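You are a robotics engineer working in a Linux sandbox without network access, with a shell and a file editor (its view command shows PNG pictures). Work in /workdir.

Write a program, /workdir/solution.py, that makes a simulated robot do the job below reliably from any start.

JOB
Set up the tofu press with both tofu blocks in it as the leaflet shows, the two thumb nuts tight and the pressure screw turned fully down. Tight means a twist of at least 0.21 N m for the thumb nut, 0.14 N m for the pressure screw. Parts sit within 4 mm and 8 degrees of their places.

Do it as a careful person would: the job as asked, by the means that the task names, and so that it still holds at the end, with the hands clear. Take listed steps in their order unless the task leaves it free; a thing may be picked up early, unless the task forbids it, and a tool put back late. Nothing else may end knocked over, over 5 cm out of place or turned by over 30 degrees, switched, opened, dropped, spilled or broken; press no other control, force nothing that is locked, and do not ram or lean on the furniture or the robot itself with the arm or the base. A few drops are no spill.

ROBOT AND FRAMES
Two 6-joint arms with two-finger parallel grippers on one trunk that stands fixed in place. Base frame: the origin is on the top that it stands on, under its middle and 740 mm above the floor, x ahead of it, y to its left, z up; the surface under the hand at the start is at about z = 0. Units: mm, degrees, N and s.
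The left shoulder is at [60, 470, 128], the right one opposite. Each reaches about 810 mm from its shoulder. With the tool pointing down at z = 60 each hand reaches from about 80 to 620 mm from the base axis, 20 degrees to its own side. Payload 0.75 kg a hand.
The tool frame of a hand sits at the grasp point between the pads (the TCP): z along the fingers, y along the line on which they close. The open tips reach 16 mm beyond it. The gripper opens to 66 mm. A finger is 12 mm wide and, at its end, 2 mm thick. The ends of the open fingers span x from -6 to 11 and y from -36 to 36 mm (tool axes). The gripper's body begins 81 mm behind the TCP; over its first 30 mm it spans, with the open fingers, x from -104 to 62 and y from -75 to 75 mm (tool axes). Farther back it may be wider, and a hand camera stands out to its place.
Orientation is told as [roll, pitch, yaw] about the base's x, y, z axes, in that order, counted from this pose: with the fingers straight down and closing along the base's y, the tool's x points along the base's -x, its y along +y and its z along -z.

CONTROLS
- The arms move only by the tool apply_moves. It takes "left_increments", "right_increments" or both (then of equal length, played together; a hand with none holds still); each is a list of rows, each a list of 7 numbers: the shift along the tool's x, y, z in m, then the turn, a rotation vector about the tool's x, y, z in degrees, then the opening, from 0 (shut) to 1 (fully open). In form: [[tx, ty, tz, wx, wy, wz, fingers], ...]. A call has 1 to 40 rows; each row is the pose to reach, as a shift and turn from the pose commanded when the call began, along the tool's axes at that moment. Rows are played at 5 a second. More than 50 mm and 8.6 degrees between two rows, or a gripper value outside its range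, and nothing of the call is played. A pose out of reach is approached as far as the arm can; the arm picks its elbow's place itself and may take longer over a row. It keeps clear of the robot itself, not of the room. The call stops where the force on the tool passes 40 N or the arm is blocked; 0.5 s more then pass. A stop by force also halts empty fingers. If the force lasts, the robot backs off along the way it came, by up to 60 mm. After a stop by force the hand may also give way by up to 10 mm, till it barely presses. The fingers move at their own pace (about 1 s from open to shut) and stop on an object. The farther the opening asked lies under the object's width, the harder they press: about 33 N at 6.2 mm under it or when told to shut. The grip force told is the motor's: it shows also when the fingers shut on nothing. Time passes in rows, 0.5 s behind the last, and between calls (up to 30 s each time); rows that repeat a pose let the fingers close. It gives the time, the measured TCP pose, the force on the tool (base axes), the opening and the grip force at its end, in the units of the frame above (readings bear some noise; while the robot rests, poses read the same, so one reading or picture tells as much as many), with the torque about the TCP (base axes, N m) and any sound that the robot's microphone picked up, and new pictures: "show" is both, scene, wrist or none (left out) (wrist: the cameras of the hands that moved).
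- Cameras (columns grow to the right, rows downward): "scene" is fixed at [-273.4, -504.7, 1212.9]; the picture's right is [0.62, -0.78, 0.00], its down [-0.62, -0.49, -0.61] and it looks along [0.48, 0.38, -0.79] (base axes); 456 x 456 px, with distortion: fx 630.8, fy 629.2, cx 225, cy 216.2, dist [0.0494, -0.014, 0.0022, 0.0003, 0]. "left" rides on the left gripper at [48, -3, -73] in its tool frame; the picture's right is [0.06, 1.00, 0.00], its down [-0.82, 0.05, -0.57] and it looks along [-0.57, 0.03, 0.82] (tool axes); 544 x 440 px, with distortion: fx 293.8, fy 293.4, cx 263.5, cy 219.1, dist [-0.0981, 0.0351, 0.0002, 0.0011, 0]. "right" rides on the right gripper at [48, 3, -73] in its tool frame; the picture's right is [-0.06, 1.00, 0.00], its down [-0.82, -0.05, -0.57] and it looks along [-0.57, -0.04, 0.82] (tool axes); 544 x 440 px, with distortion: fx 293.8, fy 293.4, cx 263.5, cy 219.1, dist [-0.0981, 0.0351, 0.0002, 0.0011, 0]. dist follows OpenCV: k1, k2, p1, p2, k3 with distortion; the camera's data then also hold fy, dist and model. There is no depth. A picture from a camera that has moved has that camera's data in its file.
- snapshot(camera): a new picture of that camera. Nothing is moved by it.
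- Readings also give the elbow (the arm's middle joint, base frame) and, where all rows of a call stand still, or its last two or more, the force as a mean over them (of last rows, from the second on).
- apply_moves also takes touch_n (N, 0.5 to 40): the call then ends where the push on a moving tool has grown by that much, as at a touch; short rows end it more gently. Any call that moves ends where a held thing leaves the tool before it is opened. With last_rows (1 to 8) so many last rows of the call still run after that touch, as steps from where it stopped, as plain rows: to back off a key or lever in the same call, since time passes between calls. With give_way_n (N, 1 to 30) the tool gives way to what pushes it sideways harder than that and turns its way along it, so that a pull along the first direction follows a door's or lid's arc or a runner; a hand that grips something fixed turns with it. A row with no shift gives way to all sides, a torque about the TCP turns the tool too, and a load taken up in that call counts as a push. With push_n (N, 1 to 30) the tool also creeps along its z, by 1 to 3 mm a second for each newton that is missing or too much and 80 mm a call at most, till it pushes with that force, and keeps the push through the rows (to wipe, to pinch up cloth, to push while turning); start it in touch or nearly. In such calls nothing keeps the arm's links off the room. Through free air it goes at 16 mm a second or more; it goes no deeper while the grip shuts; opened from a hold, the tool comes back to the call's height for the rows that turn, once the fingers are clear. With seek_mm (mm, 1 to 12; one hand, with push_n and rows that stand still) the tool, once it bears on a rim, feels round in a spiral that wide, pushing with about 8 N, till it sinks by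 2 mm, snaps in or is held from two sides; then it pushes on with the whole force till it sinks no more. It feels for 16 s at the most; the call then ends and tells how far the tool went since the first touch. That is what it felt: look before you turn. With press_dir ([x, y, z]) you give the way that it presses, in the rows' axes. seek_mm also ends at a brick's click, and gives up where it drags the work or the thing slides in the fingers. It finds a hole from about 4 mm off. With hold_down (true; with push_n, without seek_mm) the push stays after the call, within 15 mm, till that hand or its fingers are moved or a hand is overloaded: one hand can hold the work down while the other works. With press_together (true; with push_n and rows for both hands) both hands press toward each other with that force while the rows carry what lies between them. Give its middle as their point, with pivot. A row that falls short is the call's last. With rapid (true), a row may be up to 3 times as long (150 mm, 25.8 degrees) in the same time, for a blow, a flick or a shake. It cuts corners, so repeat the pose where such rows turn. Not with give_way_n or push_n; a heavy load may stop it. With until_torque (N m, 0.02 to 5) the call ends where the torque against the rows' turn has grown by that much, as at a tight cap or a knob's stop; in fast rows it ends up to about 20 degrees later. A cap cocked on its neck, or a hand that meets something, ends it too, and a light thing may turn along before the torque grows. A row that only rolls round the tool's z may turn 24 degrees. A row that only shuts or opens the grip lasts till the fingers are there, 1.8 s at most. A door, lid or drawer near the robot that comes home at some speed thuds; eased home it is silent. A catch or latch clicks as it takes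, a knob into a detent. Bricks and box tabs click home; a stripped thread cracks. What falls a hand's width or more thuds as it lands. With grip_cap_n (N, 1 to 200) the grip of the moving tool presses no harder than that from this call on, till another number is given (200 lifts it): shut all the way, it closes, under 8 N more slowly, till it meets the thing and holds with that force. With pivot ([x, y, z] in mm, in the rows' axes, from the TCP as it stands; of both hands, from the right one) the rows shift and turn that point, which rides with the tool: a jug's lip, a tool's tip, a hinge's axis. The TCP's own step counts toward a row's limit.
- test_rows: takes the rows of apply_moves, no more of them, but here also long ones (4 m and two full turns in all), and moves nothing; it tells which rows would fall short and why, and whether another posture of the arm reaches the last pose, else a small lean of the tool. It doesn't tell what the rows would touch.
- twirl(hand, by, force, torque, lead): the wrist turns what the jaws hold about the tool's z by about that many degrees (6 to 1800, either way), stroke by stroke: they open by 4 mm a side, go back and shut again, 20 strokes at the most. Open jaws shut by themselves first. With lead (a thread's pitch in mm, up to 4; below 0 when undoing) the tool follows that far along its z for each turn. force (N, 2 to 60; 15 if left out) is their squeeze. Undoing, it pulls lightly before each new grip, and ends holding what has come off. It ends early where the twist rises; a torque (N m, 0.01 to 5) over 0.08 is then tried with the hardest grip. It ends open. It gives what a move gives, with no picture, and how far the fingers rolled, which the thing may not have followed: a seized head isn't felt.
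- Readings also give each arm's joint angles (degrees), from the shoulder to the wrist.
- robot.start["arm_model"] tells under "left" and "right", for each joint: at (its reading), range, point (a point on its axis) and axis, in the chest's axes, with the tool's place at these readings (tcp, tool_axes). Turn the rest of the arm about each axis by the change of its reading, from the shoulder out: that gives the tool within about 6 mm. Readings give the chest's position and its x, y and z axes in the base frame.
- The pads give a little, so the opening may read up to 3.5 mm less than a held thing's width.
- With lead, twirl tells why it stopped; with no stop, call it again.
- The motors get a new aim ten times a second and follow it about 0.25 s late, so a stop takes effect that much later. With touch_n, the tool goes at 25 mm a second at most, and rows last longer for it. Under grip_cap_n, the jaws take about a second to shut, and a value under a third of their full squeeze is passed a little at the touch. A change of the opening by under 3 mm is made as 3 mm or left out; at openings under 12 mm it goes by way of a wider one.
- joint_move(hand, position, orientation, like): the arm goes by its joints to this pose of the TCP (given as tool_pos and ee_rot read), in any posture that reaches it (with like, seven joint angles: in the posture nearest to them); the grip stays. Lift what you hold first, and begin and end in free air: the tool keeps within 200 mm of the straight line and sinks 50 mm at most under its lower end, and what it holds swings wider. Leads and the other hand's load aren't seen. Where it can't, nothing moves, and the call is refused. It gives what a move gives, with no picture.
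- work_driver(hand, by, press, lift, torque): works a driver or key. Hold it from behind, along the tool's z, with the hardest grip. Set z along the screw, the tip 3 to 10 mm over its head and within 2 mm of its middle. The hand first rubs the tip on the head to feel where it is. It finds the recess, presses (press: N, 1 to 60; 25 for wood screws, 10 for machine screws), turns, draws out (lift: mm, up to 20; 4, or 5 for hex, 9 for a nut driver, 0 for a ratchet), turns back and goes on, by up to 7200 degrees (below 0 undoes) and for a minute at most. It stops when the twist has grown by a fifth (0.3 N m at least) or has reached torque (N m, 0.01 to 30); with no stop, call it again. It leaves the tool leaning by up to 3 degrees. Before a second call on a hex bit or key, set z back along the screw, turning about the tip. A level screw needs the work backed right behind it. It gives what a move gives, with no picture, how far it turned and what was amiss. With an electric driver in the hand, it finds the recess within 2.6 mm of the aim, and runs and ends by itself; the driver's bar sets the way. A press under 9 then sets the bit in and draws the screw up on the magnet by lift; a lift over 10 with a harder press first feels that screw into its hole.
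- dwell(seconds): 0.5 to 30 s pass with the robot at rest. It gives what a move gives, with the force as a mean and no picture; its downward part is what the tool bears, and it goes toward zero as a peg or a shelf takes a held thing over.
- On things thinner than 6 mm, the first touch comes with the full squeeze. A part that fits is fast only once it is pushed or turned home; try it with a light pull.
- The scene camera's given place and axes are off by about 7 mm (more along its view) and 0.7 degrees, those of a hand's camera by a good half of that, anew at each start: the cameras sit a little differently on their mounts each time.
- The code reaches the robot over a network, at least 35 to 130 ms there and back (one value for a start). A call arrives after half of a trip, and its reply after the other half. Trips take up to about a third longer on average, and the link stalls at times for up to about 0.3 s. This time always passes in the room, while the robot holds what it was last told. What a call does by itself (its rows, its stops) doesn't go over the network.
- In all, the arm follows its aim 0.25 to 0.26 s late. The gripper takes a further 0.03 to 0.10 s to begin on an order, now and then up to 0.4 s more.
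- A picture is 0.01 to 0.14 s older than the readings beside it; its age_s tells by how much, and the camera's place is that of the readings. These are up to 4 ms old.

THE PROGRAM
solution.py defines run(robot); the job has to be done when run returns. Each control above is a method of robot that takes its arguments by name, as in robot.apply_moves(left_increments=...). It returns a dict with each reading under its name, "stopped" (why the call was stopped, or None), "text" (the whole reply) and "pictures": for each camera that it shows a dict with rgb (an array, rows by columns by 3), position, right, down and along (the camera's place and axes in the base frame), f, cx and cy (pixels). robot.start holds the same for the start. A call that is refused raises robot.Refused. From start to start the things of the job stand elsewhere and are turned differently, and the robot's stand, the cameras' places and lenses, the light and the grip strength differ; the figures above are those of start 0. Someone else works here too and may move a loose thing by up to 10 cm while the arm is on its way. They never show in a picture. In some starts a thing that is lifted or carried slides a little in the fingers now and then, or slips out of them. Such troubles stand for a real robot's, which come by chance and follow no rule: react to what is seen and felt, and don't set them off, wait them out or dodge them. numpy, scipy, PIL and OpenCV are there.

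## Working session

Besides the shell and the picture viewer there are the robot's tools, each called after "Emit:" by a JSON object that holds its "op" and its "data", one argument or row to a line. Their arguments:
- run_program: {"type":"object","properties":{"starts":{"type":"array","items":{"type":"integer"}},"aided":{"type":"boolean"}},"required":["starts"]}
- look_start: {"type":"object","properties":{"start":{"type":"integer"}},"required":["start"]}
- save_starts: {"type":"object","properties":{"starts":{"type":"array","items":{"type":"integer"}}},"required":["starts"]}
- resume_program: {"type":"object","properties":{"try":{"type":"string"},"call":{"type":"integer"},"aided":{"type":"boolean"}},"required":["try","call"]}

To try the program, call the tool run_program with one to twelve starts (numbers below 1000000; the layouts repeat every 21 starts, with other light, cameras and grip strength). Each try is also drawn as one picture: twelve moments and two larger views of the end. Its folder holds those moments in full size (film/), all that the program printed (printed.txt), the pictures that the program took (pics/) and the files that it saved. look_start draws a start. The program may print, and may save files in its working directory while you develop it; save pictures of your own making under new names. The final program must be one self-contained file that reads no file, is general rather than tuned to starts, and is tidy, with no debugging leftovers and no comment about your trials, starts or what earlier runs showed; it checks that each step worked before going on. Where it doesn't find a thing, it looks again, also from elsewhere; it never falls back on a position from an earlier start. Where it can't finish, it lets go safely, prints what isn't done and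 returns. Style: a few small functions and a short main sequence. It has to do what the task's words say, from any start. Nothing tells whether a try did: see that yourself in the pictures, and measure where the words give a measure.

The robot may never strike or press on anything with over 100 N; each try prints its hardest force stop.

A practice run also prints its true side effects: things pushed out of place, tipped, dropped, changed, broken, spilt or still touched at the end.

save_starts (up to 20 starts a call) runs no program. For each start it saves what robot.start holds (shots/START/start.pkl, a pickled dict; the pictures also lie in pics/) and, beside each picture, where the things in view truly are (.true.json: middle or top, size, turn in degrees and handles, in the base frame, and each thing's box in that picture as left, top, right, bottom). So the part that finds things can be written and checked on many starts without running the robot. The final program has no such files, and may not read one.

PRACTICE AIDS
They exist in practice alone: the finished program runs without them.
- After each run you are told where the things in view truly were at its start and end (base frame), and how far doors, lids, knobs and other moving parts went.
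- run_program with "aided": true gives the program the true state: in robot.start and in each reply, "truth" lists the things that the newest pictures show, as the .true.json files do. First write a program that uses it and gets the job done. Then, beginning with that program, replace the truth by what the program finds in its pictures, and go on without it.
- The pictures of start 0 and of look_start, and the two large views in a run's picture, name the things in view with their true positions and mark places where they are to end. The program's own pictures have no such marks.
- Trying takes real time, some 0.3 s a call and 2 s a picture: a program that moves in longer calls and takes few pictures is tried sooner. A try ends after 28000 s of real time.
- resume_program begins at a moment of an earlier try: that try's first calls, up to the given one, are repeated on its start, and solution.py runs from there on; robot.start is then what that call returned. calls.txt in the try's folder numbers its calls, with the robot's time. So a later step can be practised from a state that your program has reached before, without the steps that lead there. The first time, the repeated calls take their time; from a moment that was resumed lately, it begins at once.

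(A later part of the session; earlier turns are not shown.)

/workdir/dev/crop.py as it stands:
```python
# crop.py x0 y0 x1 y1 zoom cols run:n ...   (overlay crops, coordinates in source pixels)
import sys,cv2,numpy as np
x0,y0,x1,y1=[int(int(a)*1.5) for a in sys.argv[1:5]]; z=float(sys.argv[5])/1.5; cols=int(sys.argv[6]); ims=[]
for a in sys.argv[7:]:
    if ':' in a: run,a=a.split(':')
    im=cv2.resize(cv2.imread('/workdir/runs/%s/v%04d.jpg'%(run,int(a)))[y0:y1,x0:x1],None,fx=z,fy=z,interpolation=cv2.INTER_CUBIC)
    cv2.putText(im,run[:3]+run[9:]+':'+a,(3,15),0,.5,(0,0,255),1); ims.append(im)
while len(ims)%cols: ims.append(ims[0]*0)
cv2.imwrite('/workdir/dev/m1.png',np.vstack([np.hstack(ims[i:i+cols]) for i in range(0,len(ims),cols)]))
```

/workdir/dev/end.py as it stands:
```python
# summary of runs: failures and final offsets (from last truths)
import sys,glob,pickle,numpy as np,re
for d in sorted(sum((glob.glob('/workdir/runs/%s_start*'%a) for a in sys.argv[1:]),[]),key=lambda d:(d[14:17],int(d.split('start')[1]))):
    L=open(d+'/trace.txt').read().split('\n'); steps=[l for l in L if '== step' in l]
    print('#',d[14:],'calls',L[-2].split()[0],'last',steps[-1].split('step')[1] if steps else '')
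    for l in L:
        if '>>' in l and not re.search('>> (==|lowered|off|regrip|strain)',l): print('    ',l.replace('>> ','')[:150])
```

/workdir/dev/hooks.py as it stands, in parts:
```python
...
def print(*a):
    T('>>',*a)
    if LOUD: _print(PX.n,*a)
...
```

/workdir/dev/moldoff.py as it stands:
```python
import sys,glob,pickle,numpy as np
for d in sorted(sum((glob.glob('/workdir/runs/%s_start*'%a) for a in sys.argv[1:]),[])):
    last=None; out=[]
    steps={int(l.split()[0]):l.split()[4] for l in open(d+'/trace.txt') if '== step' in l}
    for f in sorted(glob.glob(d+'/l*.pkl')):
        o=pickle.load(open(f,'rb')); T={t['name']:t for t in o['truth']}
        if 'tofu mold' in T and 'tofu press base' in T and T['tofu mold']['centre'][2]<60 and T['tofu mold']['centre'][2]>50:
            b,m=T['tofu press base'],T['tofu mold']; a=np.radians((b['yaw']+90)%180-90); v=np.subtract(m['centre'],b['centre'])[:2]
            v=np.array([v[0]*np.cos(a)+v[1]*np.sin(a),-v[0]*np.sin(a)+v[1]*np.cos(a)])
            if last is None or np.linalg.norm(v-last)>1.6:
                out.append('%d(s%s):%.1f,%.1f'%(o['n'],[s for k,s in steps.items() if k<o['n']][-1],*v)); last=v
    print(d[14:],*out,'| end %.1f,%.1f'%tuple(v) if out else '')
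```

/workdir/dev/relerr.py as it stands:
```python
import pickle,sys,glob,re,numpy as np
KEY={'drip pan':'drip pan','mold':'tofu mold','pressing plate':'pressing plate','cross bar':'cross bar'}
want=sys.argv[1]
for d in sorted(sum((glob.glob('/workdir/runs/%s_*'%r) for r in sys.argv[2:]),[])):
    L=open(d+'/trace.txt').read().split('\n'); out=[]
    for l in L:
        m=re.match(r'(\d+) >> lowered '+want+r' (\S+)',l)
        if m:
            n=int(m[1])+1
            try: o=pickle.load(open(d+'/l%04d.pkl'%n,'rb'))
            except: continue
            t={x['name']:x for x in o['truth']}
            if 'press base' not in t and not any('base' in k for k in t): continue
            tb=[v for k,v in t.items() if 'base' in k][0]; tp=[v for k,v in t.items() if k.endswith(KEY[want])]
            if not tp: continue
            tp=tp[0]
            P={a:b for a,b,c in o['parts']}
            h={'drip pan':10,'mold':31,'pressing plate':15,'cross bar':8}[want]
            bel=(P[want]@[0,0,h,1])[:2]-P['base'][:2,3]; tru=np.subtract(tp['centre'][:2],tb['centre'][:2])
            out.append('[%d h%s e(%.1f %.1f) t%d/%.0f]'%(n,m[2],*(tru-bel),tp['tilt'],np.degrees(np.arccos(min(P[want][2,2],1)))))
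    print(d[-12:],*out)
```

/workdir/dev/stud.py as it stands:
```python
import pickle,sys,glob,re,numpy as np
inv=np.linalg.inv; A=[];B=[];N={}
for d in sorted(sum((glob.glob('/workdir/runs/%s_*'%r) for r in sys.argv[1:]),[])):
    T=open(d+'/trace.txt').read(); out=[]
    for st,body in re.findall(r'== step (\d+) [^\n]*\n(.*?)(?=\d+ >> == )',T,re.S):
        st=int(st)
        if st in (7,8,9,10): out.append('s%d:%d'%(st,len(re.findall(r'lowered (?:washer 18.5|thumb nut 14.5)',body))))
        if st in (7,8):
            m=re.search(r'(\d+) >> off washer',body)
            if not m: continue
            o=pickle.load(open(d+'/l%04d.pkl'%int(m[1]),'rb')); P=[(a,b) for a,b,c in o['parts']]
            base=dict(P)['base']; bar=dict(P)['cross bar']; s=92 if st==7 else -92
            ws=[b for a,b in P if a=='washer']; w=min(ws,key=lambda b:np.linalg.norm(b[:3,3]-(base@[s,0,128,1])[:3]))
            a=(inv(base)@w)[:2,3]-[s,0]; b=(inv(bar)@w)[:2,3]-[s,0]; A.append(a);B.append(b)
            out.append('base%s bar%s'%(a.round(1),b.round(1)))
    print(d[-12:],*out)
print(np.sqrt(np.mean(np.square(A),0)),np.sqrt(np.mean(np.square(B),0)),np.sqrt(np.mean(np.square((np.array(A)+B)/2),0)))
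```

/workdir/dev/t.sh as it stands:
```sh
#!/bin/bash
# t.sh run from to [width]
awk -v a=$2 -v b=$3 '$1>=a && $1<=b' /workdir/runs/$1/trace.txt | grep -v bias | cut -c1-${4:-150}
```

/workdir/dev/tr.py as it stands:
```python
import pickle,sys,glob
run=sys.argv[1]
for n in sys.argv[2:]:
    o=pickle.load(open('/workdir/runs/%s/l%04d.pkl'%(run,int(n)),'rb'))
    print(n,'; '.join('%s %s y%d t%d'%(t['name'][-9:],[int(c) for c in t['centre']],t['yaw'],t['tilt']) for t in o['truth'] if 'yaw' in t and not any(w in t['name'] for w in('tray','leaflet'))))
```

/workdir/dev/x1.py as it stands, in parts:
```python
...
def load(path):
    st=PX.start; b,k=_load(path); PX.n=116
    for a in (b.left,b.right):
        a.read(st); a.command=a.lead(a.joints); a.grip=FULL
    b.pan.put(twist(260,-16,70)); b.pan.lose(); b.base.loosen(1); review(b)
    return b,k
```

```bash
cd /workdir; python3 dev/end.py 051; python3 dev/moldoff.py 051;  for d in runs/051_*; do echo $d $(grep -E ">> == (step|end)" $d/trace.txt | awk '{printf "%s ", $1-p; p=$1}'); done; python3 dev/stud.py 051 | sed -E 's/base\[[^]]*\] bar\[[^]]*\]//g' | cut -c1-100; python3 dev/relerr.py "drip pan" 051
```

```text
# 051_start126 calls 846 last  11 pressure screw
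# 051_start127 calls 915 last  11 pressure screw
     140 first tofu block: the left arm was stopped: stopped in row 5 (left hand): the held thing left the tool; the commanded pose is now the measured one
     402 first nut: the fingers shut to 0 mm on the thumb nut
     591 second nut: the right arm was stopped: stopped in row 5 (right hand): the held thing left the tool; the commanded pose is now the measured one
# 051_start128 calls 861 last  11 pressure screw
     813 pressure screw: the pressure screw does not sit right
# 051_start129 calls 942 last  11 pressure screw
     754 pressure screw: the pressure screw does not go in
     768 pressure screw: the right arm was stopped: stopped in row 3 (right hand): the force on the tool passed its limit at 40 N (the readings are from af
# 051_start130 calls 897 last  11 pressure screw
     142 first tofu block: the left arm was stopped: stopped in row 1 (left hand): the held thing left the tool; the commanded pose is now the measured one
     549 second nut: the thumb nut is no longer there
# 051_start131 calls 836 last  11 pressure screw
# 051_start132 calls 874 last  11 pressure screw
     649 pressure screw: the fingers shut to 0 mm on the pressure screw
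     672 pressure screw: the fingers shut to 0 mm on the pressure screw
     692 pressure screw: the fingers could not get round the pressure screw
# 051_start133 calls 905 last  11 pressure screw
     57 drip pan: the drip pan is no longer there
     221 second tofu block: the tofu block is not seen in the fingers
     428 first nut: the right arm was stopped: stopped in row 15 (right hand): the held thing left the tool; the commanded pose is now the measured one
# 051_start134 calls 804 last  11 pressure screw
# 051_start135 calls 825 last  11 pressure screw
# 051_start136 calls 861 last  11 pressure screw
     130 first tofu block: the tofu block is no longer there
# 051_start137 calls 970 last  11 pressure screw
     204 second tofu block: the left arm was stopped: stopped in row 5 (left hand): the held thing left the tool; the commanded pose is now the measured on
     920 pressure screw: the pressure screw does not sit right
051_start126 116(s2):0.1,-1.0 | end 0.1,-1.0
051_start127 121(s2):0.0,0.0 | end 0.0,0.0
051_start128 119(s2):-1.0,-0.0 | end 0.0,0.0
051_start129 124(s2):0.1,-1.0 | end 0.0,0.0
051_start130 120(s2):0.0,0.0 | end 0.0,0.0
051_start131 121(s2):0.0,-1.0 | end 1.1,-0.9
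051_start132 98(s2):0.9,1.1 | end -0.1,1.0
051_start133 133(s2):0.0,-1.0 478(s9):-1.0,1.0 | end -1.1,0.9
051_start134 95(s2):0.0,0.0 390(s9):-0.1,2.0 | end -0.2,2.0
051_start135 115(s2):0.0,-1.0 | end -1.0,-0.1
051_start136 120(s2):-1.0,-1.0 | end 0.0,0.0
051_start137 141(s2):0.0,0.0 | end 0.9,1.1
runs/051_start126 0 46 40 35 41 42 48 43 36 34 161 147 169
runs/051_start127 0 49 39 38 65 41 47 42 35 33 182 183 157
runs/051_start128 0 47 39 38 42 40 48 41 33 34 153 144 198
runs/051_start129 0 52 41 36 42 42 47 40 34 33 144 166 261
runs/051_start130 0 50 38 37 68 44 49 44 34 34 146 159 190
runs/051_start131 0 50 39 37 44 48 47 41 33 33 148 142 170
runs/051_start132 0 25 40 38 43 44 46 43 34 34 139 146 238
runs/051_start133 0 50 49 39 43 71 49 40 34 34 176 159 157
runs/051_start134 0 25 39 36 41 41 47 41 35 34 157 145 159
runs/051_start135 0 45 39 36 41 47 50 41 34 35 147 155 151
runs/051_start136 0 46 39 40 57 45 49 45 33 34 142 142 185
runs/051_start137 0 66 40 40 43 67 47 41 34 33 162 178 215
051_start126 s7:1  s8:1  s9:1 s10:1
051_start127 s7:1  s8:1  s9:1 s10:1
051_start128 s7:1  s8:1  s9:1 s10:1
051_start129 s7:1  s8:1  s9:1 s10:1
051_start130 s7:1  s8:1  s9:1 s10:1
051_start131 s7:1  s8:1  s9:1 s10:1
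051_start132 s7:1  s8:1  s9:1 s10:1
051_start133 s7:1  s8:1  s9:1 s10:1
051_start134 s7:1  s8:1  s9:1 s10:1
051_start135 s7:1  s8:1  s9:1 s10:1
051_start136 s7:1  s8:1  s9:1 s10:1
051_start137 s7:1  s8:1  s9:1 s10:1
[0.29589951 0.51049465] [150.34571935   0.64643332] [75.12151652  0.38221191]
051_start126 [75 h15 e(-0.1 0.6) t1/0] [81 h0.0 e(-0.2 0.6) t0/0]
051_start127 [78 h15 e(-0.5 1.1) t1/0] [83 h0.0 e(0.3 1.8) t0/0]
051_start128 [76 h15 e(-0.1 -0.7) t1/0] [81 h0.0 e(-0.4 -0.4) t0/0]
051_start129 [80 h15 e(-0.1 -0.7) t0/0] [88 h0.0 e(-0.2 -0.5) t0/1]
051_start130 [77 h15 e(-1.3 -0.2) t1/0] [83 h0.0 e(-1.1 0.2) t1/0]
051_start131 [78 h15 e(-0.7 -0.5) t0/0] [84 h0.0 e(-0.7 -0.2) t0/0]
051_start132 [53 h15 e(0.3 -0.1) t0/0] [60 h0.0 e(-0.1 -0.3) t0/0]
051_start133 [89 h15 e(-1.3 0.1) t0/0] [94 h0.0 e(-0.7 0.2) t0/0]
051_start134 [53 h15 e(-0.4 -0.4) t1/0] [59 h0.0 e(-0.3 -0.5) t0/0]
051_start135 [73 h15 e(-0.3 -0.9) t1/1] [79 h0.0 e(0.2 -0.9) t0/0]
051_start136 [74 h15 e(-1.1 -0.7) t1/1] [80 h0.0 e(-1.0 -1.0) t0/1]
051_start137 [94 h15 e(-0.7 -0.9) t2/0] [101 h0.0 e(-0.3 -0.9) t0/1]
```

```bash
cd /workdir; dev/t.sh 051_start129 680 770 175 | grep -vE "test|obs (base|cross|thumb|washer|screw holder)" | cut -c1-165
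```

```text
680 apply r [ 507.  -288.5  197.1] F [2.2 1.3 2.1] M 0.05 op 66.0 0.1 
681    search SCREW 0.9 [ 538.7 -269.9   21.6]
681    search SCREW 0.87 [ 538.9 -269.    22.2]
681    search SCREW 0.71 [ 520.  -272.6   54. ]
681    obs pressure screw True r0.90 s0.96/81 shift [ 1.7  0.7  0.2 -1.4 -1.7 -0.5] at [ 538.9 -269.2   19.9]
683 apply r [ 555.2 -270.6   85.3] F [0.6 0.5 1.7] M 0.03 op 66.0 0.0 
684    obs pressure screw True r0.88 s0.92/86 shift [-1.8 -0.5 -1.3  0.2 -3.1 -1.1] at [ 537.6 -269.7   21.8]
685 apply r [ 540.9 -275.1   47. ] F [12.3  4.7 -0.9] M 0.09 op 58.1 0.0 
686    obs pressure screw True r0.83 s0.68/82 r0.79 s0.70/79 r0.76 s0.87/86 shift [-2.2  0.3  0.8 -0.  -2.3  2.8] at [ 538.1 -269.1   24. ]
687 apply r [ 541.9 -274.3   41.1] F [12.5  5.  -0.6] M -0.07 op 52.1 0.0 
688 apply r [ 541.9 -274.5   37.6] F [-3.3 -1.8  0.4] M 0.02 op 52.1 0.0 
689 apply r [ 541.8 -274.1   36.4] F [2.  0.6 1.7] M -0.07 op 52.1 0.1 
690 apply r [ 539.  -273.8   30.4] F [3.6 1.  2.5] M 0.05 op 52.1 0.0 
690    glide True [ 1.8 -1.   1.7] [-0.2  0.2  0.2]
691 apply r [ 538.7 -274.2   29.3] F [4.1 1.4 3.3] M 0.07 op 38.6 22.1 {'grip_cap_n': 200}
692 apply r [ 538.6 -274.2   29.3] F [3.  0.1 3.2] M 0.08 op 38.6 22.2 
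693 apply r [ 538.9 -273.9   66.5] F [ 0.7  0.  -3.5] M 0.05 op 38.6 22.6 
694    obs pressure screw True r0.71 s0.81/64 r0.82 s0.92/65 shift [ 4.2  0.1  1.1 -0.6  4.1 -0.1] at [ 539.6 -268.    56.9]
696 apply r [263.3 -42.2 219.4] F [ 4.9  5.8 -0.3] M -0.01 op 38.6 22.2 
697    obs pressure screw True r0.82 s0.89/64 r0.82 s0.91/62 shift [-0.1 -0.1 -0.   0.1 -0.4 -0.1] at [257.6 -32.2 218.1]
698 apply r [250.  -31.2 199.7] F [1.3 1.2 1.8] M 0.06 op 38.6 21.9 
699 apply r [250.6 -30.3 195.7] F [0.2 1.4 2.2] M 0.09 op 38.6 22.3 
700 apply r [249.9 -30.6 192.4] F [1.2 0.3 2. ] M -0.01 op 38.6 21.4 
701 apply r [249.8 -31.2 187.1] F [1.3 0.5 1.4] M 0.08 op 38.6 22.0 
702 apply r [251.6 -29.8 182.9] F [-0.2 -0.2  2.2] M 0.08 op 38.6 21.9 
702    glide True [-1.2 -0.7  0.4] [ 0.  -0.2 -0.1]
702 >> lowered pressure screw 29 [ 1.2  0.9 28.6] [-0.1 -0.2  0. ]
703    obs pressure screw True r0.83 s0.85/63 r0.82 s0.91/65 shift [ 0.  -0.1 -0.   0.2  0.1  0.3] at [246.6 -19.6 182.8]
704 apply r [250.5 -30.1 179.9] F [2.  1.1 1.3] M -0.06 op 38.6 21.5 
705 apply r [250.9 -29.4 177.9] F [-0.4 -0.5  3. ] M -0.06 op 38.6 22.2 
706 apply r [250.5 -29.8 177.8] F [0.7 1.  6.8] M 0.05 op 38.6 21.2 
706    glide False [-0.  -1.3 -6. ] [0.7 0.7 0.7]
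706 >> lowered pressure screw 17 [ 0.   0.4 23. ] [ 0.6  0.8 -0.8]
707 apply r [249.9 -30.3 191.9] F [ 0.4 -0.6 -4.1] M -0.11 op 38.6 22.1 
708 apply r [261.6 -42.5 218.9] F [ 1.8  0.3 -2. ] M 0.09 op 38.6 22.1 
709    obs pressure screw True r0.84 s0.90/67 r0.86 s0.94/69 shift [ 1.7  0.   2.6 -0.8 -6.1 -0.5] at [254.1 -30.  218.6]
710 apply r [250.4 -31.6 197.9] F [0.5 0.8 1.9] M -0.01 op 38.6 21.6 
711 apply r [250.7 -31.4 193.9] F [0.6 0.1 2.1] M 0.09 op 38.6 22.5 
712 apply r [252.1 -30.4 191.1] F [0.7 0.2 3.1] M 0.02 op 38.6 22.4 
713 apply r [250.9 -31.7 185. ] F [-0.8 -0.1  1.1] M -0.05 op 38.6 21.9 
714 apply r [251.2 -31.3 180.9] F [-0.1 -0.5  1.6] M 0.02 op 38.6 21.7 
714    glide True [0.3 0.3 1. ] [ 0.4 -1.  -0.4]
714 >> lowered pressure screw 29 [-0.5  0.6 28. ] [-0.5 -1.  -0.3]
715    obs pressure screw True r0.85 s0.89/65 r0.86 s0.90/63 shift [ 0.1 -0.1  0.   0.2 -0.1  0.3] at [244.8 -19.4 182.8]
716 apply r [251.4 -30.7 178.5] F [0.2 1.2 1.5] M -0.04 op 38.6 21.6 
717 apply r [251.3 -31.  178.4] F [1.6 0.8 4.2] M -0.06 op 38.6 22.0 
717    glide False [-0.2 -0.7 -8.4] [ 0.5 -0.1  0.5]
717 >> lowered pressure screw 17 [-0.1  0.6 25.4] [ 0.3 -0.1 -0.7]
718 apply r [250.1 -32.2 196.5] F [-0.9 -0.4 -3.4] M -0.05 op 38.6 21.7 
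719 apply r [264.4 -41.4 217. ] F [-0.7 -0.8 -3.5] M 0.03 op 38.6 22.1 
720    obs pressure screw True r0.80 s0.74/66 r0.80 s0.94/68 shift [-0.4 -0.  -0.1  0.3 -2.1  0.1] at [256.9 -29.5 216. ]
721 apply r [249.  -30.9 198.4] F [0.7 1.  2.7] M 0.05 op 38.6 22.0 
722 apply r [250.1 -30.2 195.9] F [0.9 0.3 2.7] M 0.05 op 38.6 22.4 
723 apply r [249.9 -30.4 191.1] F [1.1 0.6 1.4] M 0.08 op 38.6 21.8 
724 apply r [250.3 -29.7 186.2] F [0.1 1.  2.4] M 0.06 op 38.6 22.2 
725 apply r [250.6 -29.6 181.4] F [-1.1  0.   2. ] M 0.05 op 38.6 21.7 
725    glide True [-0.6 -0.4  0.9] [-0.4 -0.9 -0.2]
725 >> lowered pressure screw 29 [ 0.2  1.  28.1] [-0.1 -0.9  0.4]
726    obs pressure screw True r0.86 s0.91/69 shift [-0.5  0.  -0.1 -0.1 -0.9 -0. ] at [245.2 -18.5 183. ]
727 apply r [250.  -29.9 179.2] F [0.4 0.9 2.6] M -0.03 op 38.6 22.1 
728 apply r [249.5 -29.8 178.4] F [1.2 0.3 5.2] M -0.07 op 38.6 22.0 
728    glide False [ 0.5 -0.7 -8.1] [-0.4  0.7  0.3]
728 >> lowered pressure screw 17 [-0.4  0.  25.1] [0.4 0.7 0.3]
729 apply r [247.  -32.1 196.1] F [-0.6  0.2 -3.5] M -0.07 op 38.6 22.0 
730 apply r [265.6 -42.1 216. ] F [ 0.7 -0.1 -3.7] M 0.08 op 38.6 22.1 
731    obs pressure screw True r0.81 s0.90/65 shift [ 0.   0.1 -0.  -0.4  0.1  0.2] at [258.3 -30.4 214.8]
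732 apply r [252.3 -31.4 199.1] F [1.3 1.9 1.7] M 0.04 op 38.6 22.1 
733 apply r [253.7 -30.5 196.2] F [1.5 1.  1.8] M 0.06 op 38.6 21.9 
734 apply r [252.5 -30.7 190.8] F [1.1 0.6 1.4] M -0.07 op 38.6 22.6 
735 apply r [251.7 -31.3 186.2] F [0.1 0.6 1.4] M 0.05 op 38.6 21.9 
736 apply r [252.2 -30.9 182.3] F [-0.6  0.8  2.1] M 0.05 op 38.6 22.2 
736    glide True [ 0.3 -0.   0.1] [-0.  -0.2 -0.1]
736 >> lowered pressure screw 29 [-0.4  0.2 28.9] [-0.1 -0.2  0. ]
737    obs pressure screw True r0.84 s0.93/67 shift [-0.1 -0.1 -0.1  0.1 -0.4  0.1] at [246.6 -20.1 183.7]
738 apply r [252.6 -30.6 178.4] F [-0.2  0.1  2.2] M 0.1 op 38.6 22.0 
739 apply r [252.4 -30.1 178.5] F [0.7 0.2 5.3] M 0.0 op 38.6 22.0 
740 apply r [252.7 -30.  178.5] F [0.3 0.5 5.3] M 0.01 op 38.6 22.2 
740    glide False [-0.2 -1.5 -8. ] [-0.   0.8  0.1]
740 >> lowered pressure screw 17 [ 0.6  0.9 25. ] [ 0.1  0.8 -0. ]
741 apply r [252.1 -31.5 193.5] F [-0.6 -1.  -4.9] M -0.08 op 38.6 21.8 
742 apply r [ 526.7 -273.5  208.1] F [-3.3 -1.2 -0.7] M 0.1 op 38.6 21.8 
743 apply r [ 540.1 -272.5   61. ] F [1.1 0.7 1.9] M -0.09 op 38.6 21.7 
744 apply r [ 537.8 -274.3   55.8] F [ 0.7 -0.2  1. ] M -0.09 op 38.6 21.7 
745 apply r [ 538.1 -274.1   52. ] F [-0.9 -1.9  0.3] M 0.02 op 38.6 21.7 
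746 apply r [ 538.6 -273.9   49.1] F [1.1 1.8 1.5] M 0.04 op 38.6 22.3 
747 apply r [ 537.5 -274.2   44.1] F [1.1 0.1 1.9] M 0.01 op 38.6 22.0 
748 apply r [ 537.9 -274.2   39.3] F [ 1.1 -0.2  1.1] M 0.01 op 38.6 21.9 
749 apply r [ 537.6 -274.1   34.5] F [1.8 0.4 2.2] M -0.02 op 38.6 21.8 
750 apply r [ 537.4 -274.4   31.1] F [1.9 1.2 1.1] M -0.01 op 38.6 22.3 
751 apply r [ 537.4 -274.4   30. ] F [-1.3 -0.7  1. ] M 0.0 op 38.6 22.1 
751    glide True [ 0.6  0.4 -0.9] [-0.2 -0.4 -0. ]
752 apply r [ 537.6 -274.2   26.9] F [4.5 1.6 0.6] M 0.0 op 47.9 0.0 
753 apply r [ 537.4 -274.3   26.7] F [3.6 1.9 1.1] M 0.0 op 47.9 0.1 
754 apply r [ 537.  -274.8   74.7] F [-0.1 -0.5 -4.2] M 0.05 op 47.9 0.0 
754 >> pressure screw: the pressure screw does not go in
755 apply l [266.3 425.5 262.4] F [ 0.   0.2 -0.7] M 0.02 op 66.0 0.1 
756 apply r [ 537.4 -273.9   75.6] F [ 3.2  1.1 -2.2] M 0.1 op 59.7 0.1 
757 apply r [ 536.5 -274.4  127. ] F [-10.7  -3.9  -2.3] M 0.02 op 59.7 0.1 
758 apply r [236.1 -58.8 231.1] F [-2.9 -7.7 -3.8] M -0.1 op 65.7 0.0 
760    obs mold True r0.82 s0.85/224 r0.84 s0.86/224 shift [-0.  0. -0.  0. -0.  0.] at [245.4 -20.   26.2]
761 apply r [ 475.2 -300.9  251.7] F [-7.2 -2.6 -3.5] M 0.05 op 65.7 0.0 
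762    search SCREW 0.9 [ 536.5 -265.3   21.5]
762    search SCREW 0.88 [ 536.8 -265.3   20.6]
762    search SCREW 0.73 [ 516.5 -269.3   55.1]
763 apply r [ 507.1 -284.7  195.1] F [5.1 1.6 2.6] M 0.05 op 65.7 0.2 
764    search SCREW 0.88 [ 536.9 -264.2   21.9]
764    search SCREW 0.85 [ 537.6 -263.4   22.6]
764    search SCREW 0.67 [ 518.7 -269.4   53.8]
764    obs pressure screw True r0.88 s0.92/80 shift [ 2.3  0.4  0.6  0.9 -1.7 -1.3] at [ 537.5 -263.8   19.6]
766 apply r [ 554.4 -263.6  109.2] F [-0.1  0.7 12.5] M 0.04 op 65.7 0.1 
767    obs pressure screw True r0.88 s0.98/83 shift [ 0.7 -0.2  0.7  0.5  1.4  1.3] at [ 538.3 -264.    19. ]
768 apply r [ 552.  -261.2  101.8] F [-10.6  -2.9  -1.2] M 0.01 op 57.8 0.0  stopped in row 3 (right hand): the force on the tool passed its limit at 40 N (the readi
768 >> pressure screw: the right arm was stopped: stopped in row 3 (right hand): the force on the tool passed its limit at 40 N (the readings are from after the stop
769 apply l [266.3 425.6 262.4] F [ 0.4  0.1 -0.8] M 0.01 op 66.0 0.1 
770 apply r [ 555.  -261.9  106.8] F [7.1 4.1 5.4] M -0.03 op 65.7 0.0 
```

```bash
cd /workdir; python3 dev/tr.py 051_start129 684 694 703 715 737 767 | grep -oE "^[0-9]+|ress base [^;]*|ure screw [^;]*|cross bar [^;]*" | paste -s | fold -w 220; python3 dev/crop.py 0 0 816 660 0.55 3 051_start129:684 051_start129:694 051_start129:703 051_start129:715 051_start129:737 051_start129:767; python3 - <<'E'
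import pickle,numpy as np
np.set_printoptions(precision=2,suppress=True)
for n in (684,767):
    o=pickle.load(open('/workdir/runs/051_start129/l%04d.pkl'%n,'rb')); print(o['tcp'])
print([(t['name'],t['centre'],t.get('size')) for t in o['truth'] if t['centre'][0]>480])
E
```

```text
684	ress base [246, -20, 71] y173 t0	cross bar [246, -20, 120] y173 t0	ure screw [517, -275, 20] y-176 t90	694	ress base [246, -20, 71] y173 t0	cross bar [246, -20, 120] y173 t0	ure 
screw [517, -274, 57] y84 t90	703	ress base [246, -20, 71] y173 t0	cross bar [246, -20, 120] y173 t0	ure screw [249, -21, 161] y-52 t3	715	ress base [246, -20, 71] y173 t0	cross bar [2
46, -20, 120] y173 t0	ure screw [249, -25, 159] y-51 t10	737	ress base [246, -20, 71] y173 t0	cross bar [246, -20, 120] y173 t0	ure screw [251, -25, 160] y-52 t12	767	ress base [246, -20,
 71] y173 t0	cross bar [246, -20, 120] y173 t0	ure screw [515, -270, 20] y94 t90
[[  -0.97   -0.08   -0.23  556.62]
 [  -0.07    1.     -0.06 -263.89]
 [   0.23   -0.04   -0.97   85.96]
 [   0.      0.      0.      1.  ]]
[[  -0.98   -0.11   -0.16  555.26]
 [  -0.1     0.99   -0.06 -257.43]
 [   0.17   -0.04   -0.99  109.67]
 [   0.      0.      0.      1.  ]]
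[('pressure screw', [515.0, -270.0, 20.0], [40.0, 40.0, 57.0]), ('tofu press leaflet', [660.0, -23.0, 139.0], [420.0, 193.0, 265.0])]
```

View /workdir/dev/m1.png

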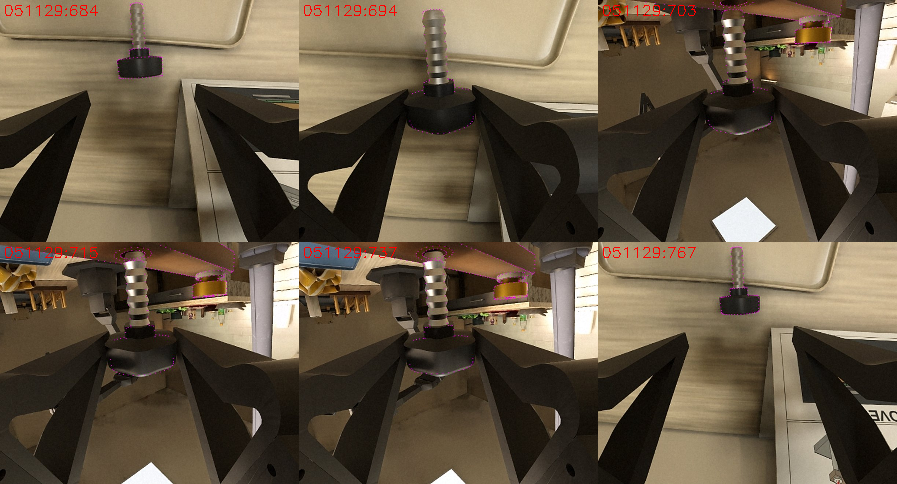

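View /workdir/runs/051_start129/film.png

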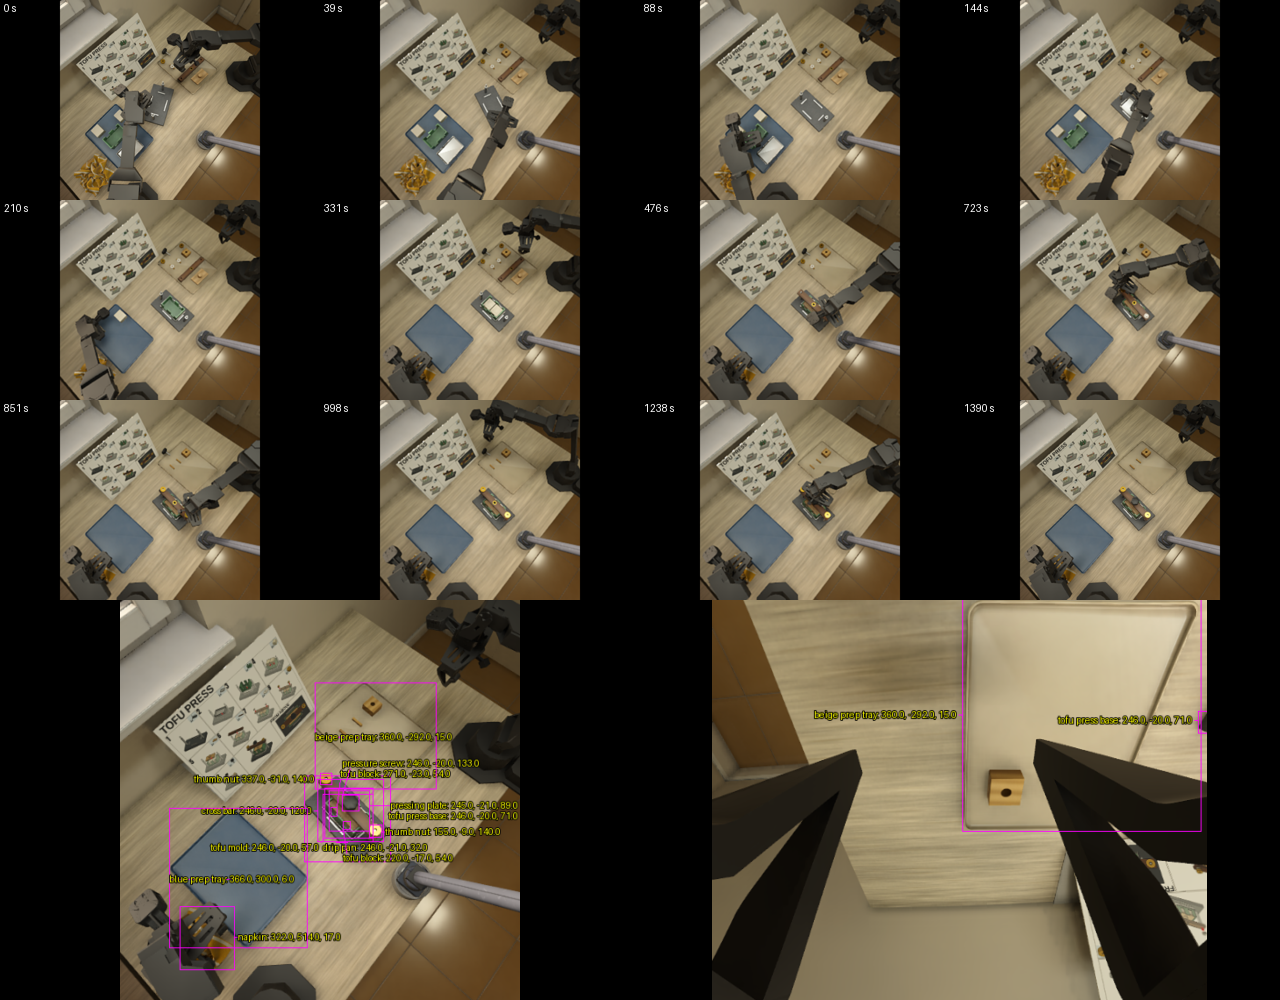

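```bash
cd /workdir; wc -l src/*.py; cat src/c_arm.py
```

```text
  219 src/a_geometry.py
  306 src/b_vision.py
  212 src/c_arm.py
  478 src/d_skills.py
  218 src/e_job.py
 1433 total

# ---------------------------------------------------------------- the arms

DOWN = twist(ry=180)
LINKS = np.array([[0, 0, 0], [0, 0, 0], [59.55, 0, 300], [0, 0, 200], [0, 0, 100], [0, 0, 104.7]])
AXES = np.eye(3)[[2, 1, 1, 2, 1, 2]]
WRIST, FULL = 199.75, 66.
MASSES = ((1, [10, 0, 200], .8), (2, [0, 0, 130], .32), (3, [0, 0, 60], .41),
          (4, [0, 0, 40], .12), (5, [-22, 0, 10], .65))
LIMITS = np.array([[-170, -100, 8, -165, 12, -168], [170, 66, 172, 165, 122, 168]])
GIVE = np.array([.49, .16, .25, .5, .3, 1.])
FRICTION = np.array([.22, .58, .34, .06, .06, .27])
STILL = np.array([.015, .02, .025, .05, .04, .08])
STRAY = np.array([.8, .8, 1., .15, .15, .15])


class Failed(Exception):
    """A step didn't work out."""


def pose_of(position, axes):
    pose = np.eye(4)
    pose[:3, :3], pose[:3, 3] = Rotation.from_matrix(axes).as_matrix(), position
    return pose


class Arm:
    """One arm: its kinematics with the errors learnt so far, its motion and its camera."""

    def __init__(self, robot, side, belief):
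        self.robot, self.side, self.belief = robot, side, belief
        self.shoulder = np.array([60., 470. if side == 'left' else -470., 128.])
        self.bias = belief.add([.5, .6, .7, 1.5, 1.5, 3, 1, 1, 2])
        self.stray = belief.add(STRAY)
        self.seat = belief.add([.3, .15, .3, .25, .25, .25])
        self.sag = belief.add([.01, .01, .01, 1., 1., .01])
        self.index = np.r_[self.bias, self.stray, self.seat, self.sag]
        self.read(robot.start)
        picture = robot.start['pictures'][side]
        self.given = inv(self.chain(self.joints)[-1]) @ self.place_of(picture)
        self.mount = View(picture).find_mount(self.given, self.opening)
        self.looked, self.ways, self.held, self.hold = self.pose(), np.zeros(6), None, None
        self.command, self.grip = self.lead(self.joints), FULL

    @staticmethod
    def place_of(picture):
        return pose_of(picture['position'], np.c_[picture['right'], picture['down'], picture['along']])

    def chain(self, joints):
        frames = [twist(*self.shoulder)]
        for link, axis, angle in zip(LINKS, AXES, joints):
            frames.append(frames[-1] @ twist(*link, *axis * angle))
        return frames[1:] + [frames[-1] @ twist(z=WRIST - LINKS[5, 2])]

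    def solve(self, pose):
        """Joint angles of a pose of the tool."""
        wrist = pose[:3, 3] - WRIST * pose[:3, 2] - self.shoulder
        span, upper, lower = norm(wrist), norm(LINKS[2]), 300.
        slope = np.arccos(wrist[2] / span)
        lift, drop = (np.arccos(np.clip((a * a + span * span - b * b) / (2 * a * span), -1, 1))
                      for a, b in ((upper, lower), (lower, upper)))
        waist, shoulder = np.arctan2(wrist[1], wrist[0]), slope - lift - np.arcsin(LINKS[2, 0] / upper)
        forearm = Rotation.from_euler('ZY', [waist, slope + drop])
        rolls = (forearm.inv() * Rotation.from_matrix(pose[:3, :3])).as_euler('ZYZ')
        return np.degrees([waist, shoulder, slope + drop - shoulder, *rolls])

    def pose(self, mean=None):
        """Where the tool truly is."""
        mean = self.belief.mean if mean is None else mean
        pose = self.chain(self.joints + mean[self.bias[:6]] + mean[self.sag] * self.load)[-1]
        pose[:3, :3] = twist(*mean[self.stray])[:3, :3] @ pose[:3, :3]
        pose[:3, 3] += mean[self.bias[6:]] + mean[self.stray[:3]]
        return pose

    def camera(self, mean=None):
        mean = self.belief.mean if mean is None else mean
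        return self.pose(mean) @ twist(z=TIP) @ twist(*mean[self.seat]) @ twist(z=-TIP) @ self.mount

    def read(self, reply):
        axes = Rotation.from_euler('xyz', reply[self.side + '_ee_rot'], degrees=True).as_matrix()
        self.joints = self.solve(pose_of(reply[self.side + '_tool_pos'], axes @ DOWN[:3, :3]))
        self.opening, self.force = reply[self.side + '_opening'], np.array(reply[self.side + '_ft_force'])
        self.load = self.torques(self.joints)

    def look(self):
        picture = self.robot.snapshot(camera=self.side)['pictures'][self.side]
        self.joints = self.solve(self.place_of(picture) @ inv(self.given))
        way = norm(between(self.looked, self.pose()))
        self.belief.forget(self.stray, STRAY, .98 * np.exp(-way / 500))
        self.looked = self.pose()
        view = View(picture)
        view.mask_fingers(self.mount, self.opening)
        view.balance_colour()
        return view

    def aim(self, goal):
        """The joint readings at which the tool is truly at goal."""
        mean, goal = self.belief.mean, goal.copy()
        goal[:3, 3] -= mean[self.bias[6:]] + mean[self.stray[:3]]
        goal[:3, :3] = twist(*mean[self.stray])[:3, :3].T @ goal[:3, :3]
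        joints = self.solve(goal) - mean[self.bias[:6]]
        return joints - mean[self.sag] * self.torques(joints)

    def reaches(self, goal, span=592):
        joints = self.aim(goal)
        return (norm(goal[:3, 3] - WRIST * goal[:3, 2] - self.shoulder) < span
                and (LIMITS[0] < joints).all() and (joints < LIMITS[1]).all())

    def torques(self, joints):
        """What the joints bear of the arm's own weight, in N m."""
        frames, torque = np.array(self.chain(joints)), np.zeros(6)
        axes = np.einsum('kij,kj->ki', frames[:6, :3, :3], AXES)
        for last, at, mass in MASSES:
            levers = apply(frames[last], np.array(at, float)) - frames[:6, :3, 3]
            torque += (levers[:, 1] * axes[:, 0] - levers[:, 0] * axes[:, 1]) * mass * .00981 * (np.arange(6) <= last)
        return torque

    def lead(self, joints):
        """The command that holds these joint angles against weight and friction."""
        return joints + GIVE * self.torques(joints) + FRICTION * self.ways

    def line(self, start, end, step):
        """Joint angles along a straight line of the tool that starts and ends gently."""
        a, b = self.chain(start)[-1], self.chain(end)[-1]
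        turns = [self.chain(start + (end - start) * s)[-1] for s in np.linspace(0, 1, 7)]
        turn = max(norm(between(one, two)[3:]) for one, two in zip(turns, turns[1:])) * 6
        rows = int(1 + 1.5 * max(norm(between(a, b)[:3]) / step, turn / 7))
        path = []
        for s in np.linspace(0, 1, rows + 1)[1:]:
            s = s * s * (3 - 2 * s)
            pose = self.chain(start + (end - start) * s)[-1]
            pose[:3, 3] = a[:3, 3] + (b - a)[:3, 3] * s
            path.append(self.solve(pose))
        return path

    def rows(self, commands):
        origin = self.chain(self.command)[-1]
        return [between(origin, self.chain(row)[-1]) for row in commands]

    def ask(self, control, rows, **options):
        rows = [[*map(float, row / np.repeat([1000, 1], 3)), min(self.grip / FULL, 1)] for row in rows]
        try:
            return control(**{self.side + '_increments': rows}, **options)
        except self.robot.Refused as why:
            raise Failed(f'the {self.side} arm refused to move: {why}')

    def allows(self, goal):
        """Asks the robot whether the arm comes down to goal without meeting its own body."""
        above = self.aim(twist(z=60) @ goal)
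        path = [*np.linspace(self.joints, above, 2 + int(abs(above - self.joints).max() / 60))[1:], self.aim(goal)]
        verdict = self.ask(self.robot.test_rows, self.rows(map(self.lead, path)))['text']
        return 'fall short' not in verdict or 'stretched' in verdict

    def play(self, rows, command, harmless='torque', **options):
        reply = self.ask(self.robot.apply_moves, rows, **options)
        self.read(reply)
        self.command = self.joints.copy() if reply['stopped'] else command
        if reply['stopped'] and harmless not in reply['stopped']:
            raise Failed(f'the {self.side} arm was stopped: {reply["stopped"]}')
        return reply

    def move(self, *goals, step=40., free=True, extra=0.):
        """Moves through the goals; free says that the tool touches nothing as it starts."""
        if free:
            self.command, self.ways = self.lead(self.joints), np.zeros(6)
        path, commands = [self.joints], []
        for goal in goals:
            path += self.line(path[-1], self.aim(goal), step)
        last = self.joints
        for joints in path[1:] + path[-1:]:
            moves = abs(joints - last) > STILL
            self.ways, last = np.where(moves, np.sign(joints - last), self.ways), np.where(moves, joints, last)
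            commands.append(self.lead(last) + extra)
        commands[:0] = np.linspace(self.command, commands[0], 2 + int(abs(commands[0] - self.command).max() / 4))[1:-1]
        for first in range(0, len(commands), 40):
            batch = commands[first:first + 40]
            self.play(self.rows(batch), batch[-1])

    def miss(self, goal, point):
        return apply(goal, point) - apply(self.pose(), point)

    def steer(self, goal, point, way, step):
        """Takes a step along way while the wrist, whose joints stick least, keeps the point on course."""
        tool, miss = self.pose(), self.miss(goal, point)
        wrist = apply(tool, -WRIST * UP)
        lever = apply(tool, point) - wrist
        aside = miss - way * (miss @ lever) / (way @ lever)
        turn = np.degrees(np.cross(lever, aside)) / (lever @ lever) + tool[:3, 2] * between(tool, goal)[5]
        swung = twist(*wrist, *turn) @ twist(*-wrist) @ tool
        if norm(between(swung, goal)[3:5]) > 1.2 and miss @ way > 12:
            swung, aside = twist(*-way * (miss @ way)) @ goal, 0 * aside
        self.move(twist(*way * (step - aside @ way)) @ swung if step else swung)

    def glide(self, goal, point=ORIGIN, way=-UP):
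        """Brings a point of the tool along way to its goal in short steps; false if it is held up."""
        lag = push = 0.
        while (left := self.miss(goal, point) @ way) > 1.2 and push < 11 and lag < (4.5 if push > 3.8 else 12):
            step = max(left / np.ceil(left / 5), 2.2) + (push < 3.8) * min(lag, left) / 2
            self.steer(goal, point, way, step)
            lag, push = max(.85 * lag + step - left + self.miss(goal, point) @ way - .5, 0), -self.force @ way
        return left < 2

    def roll(self, angle, step=24., **options):
        """Turns the last joint to this reading."""
        by = angle - self.command[5]
        rows = np.linspace(0, by, int(abs(by) / step) + 2)[1:, None] * np.eye(6)[5]
        self.ways[5] = np.sign(by)
        return self.play(rows, self.command + rows[-1], **options)

    def fingers(self, opening, **options):
        self.grip = float(np.clip(opening, 0, FULL))
        self.play(np.zeros((2, 6)), self.command, 'left the tool', **options)
```

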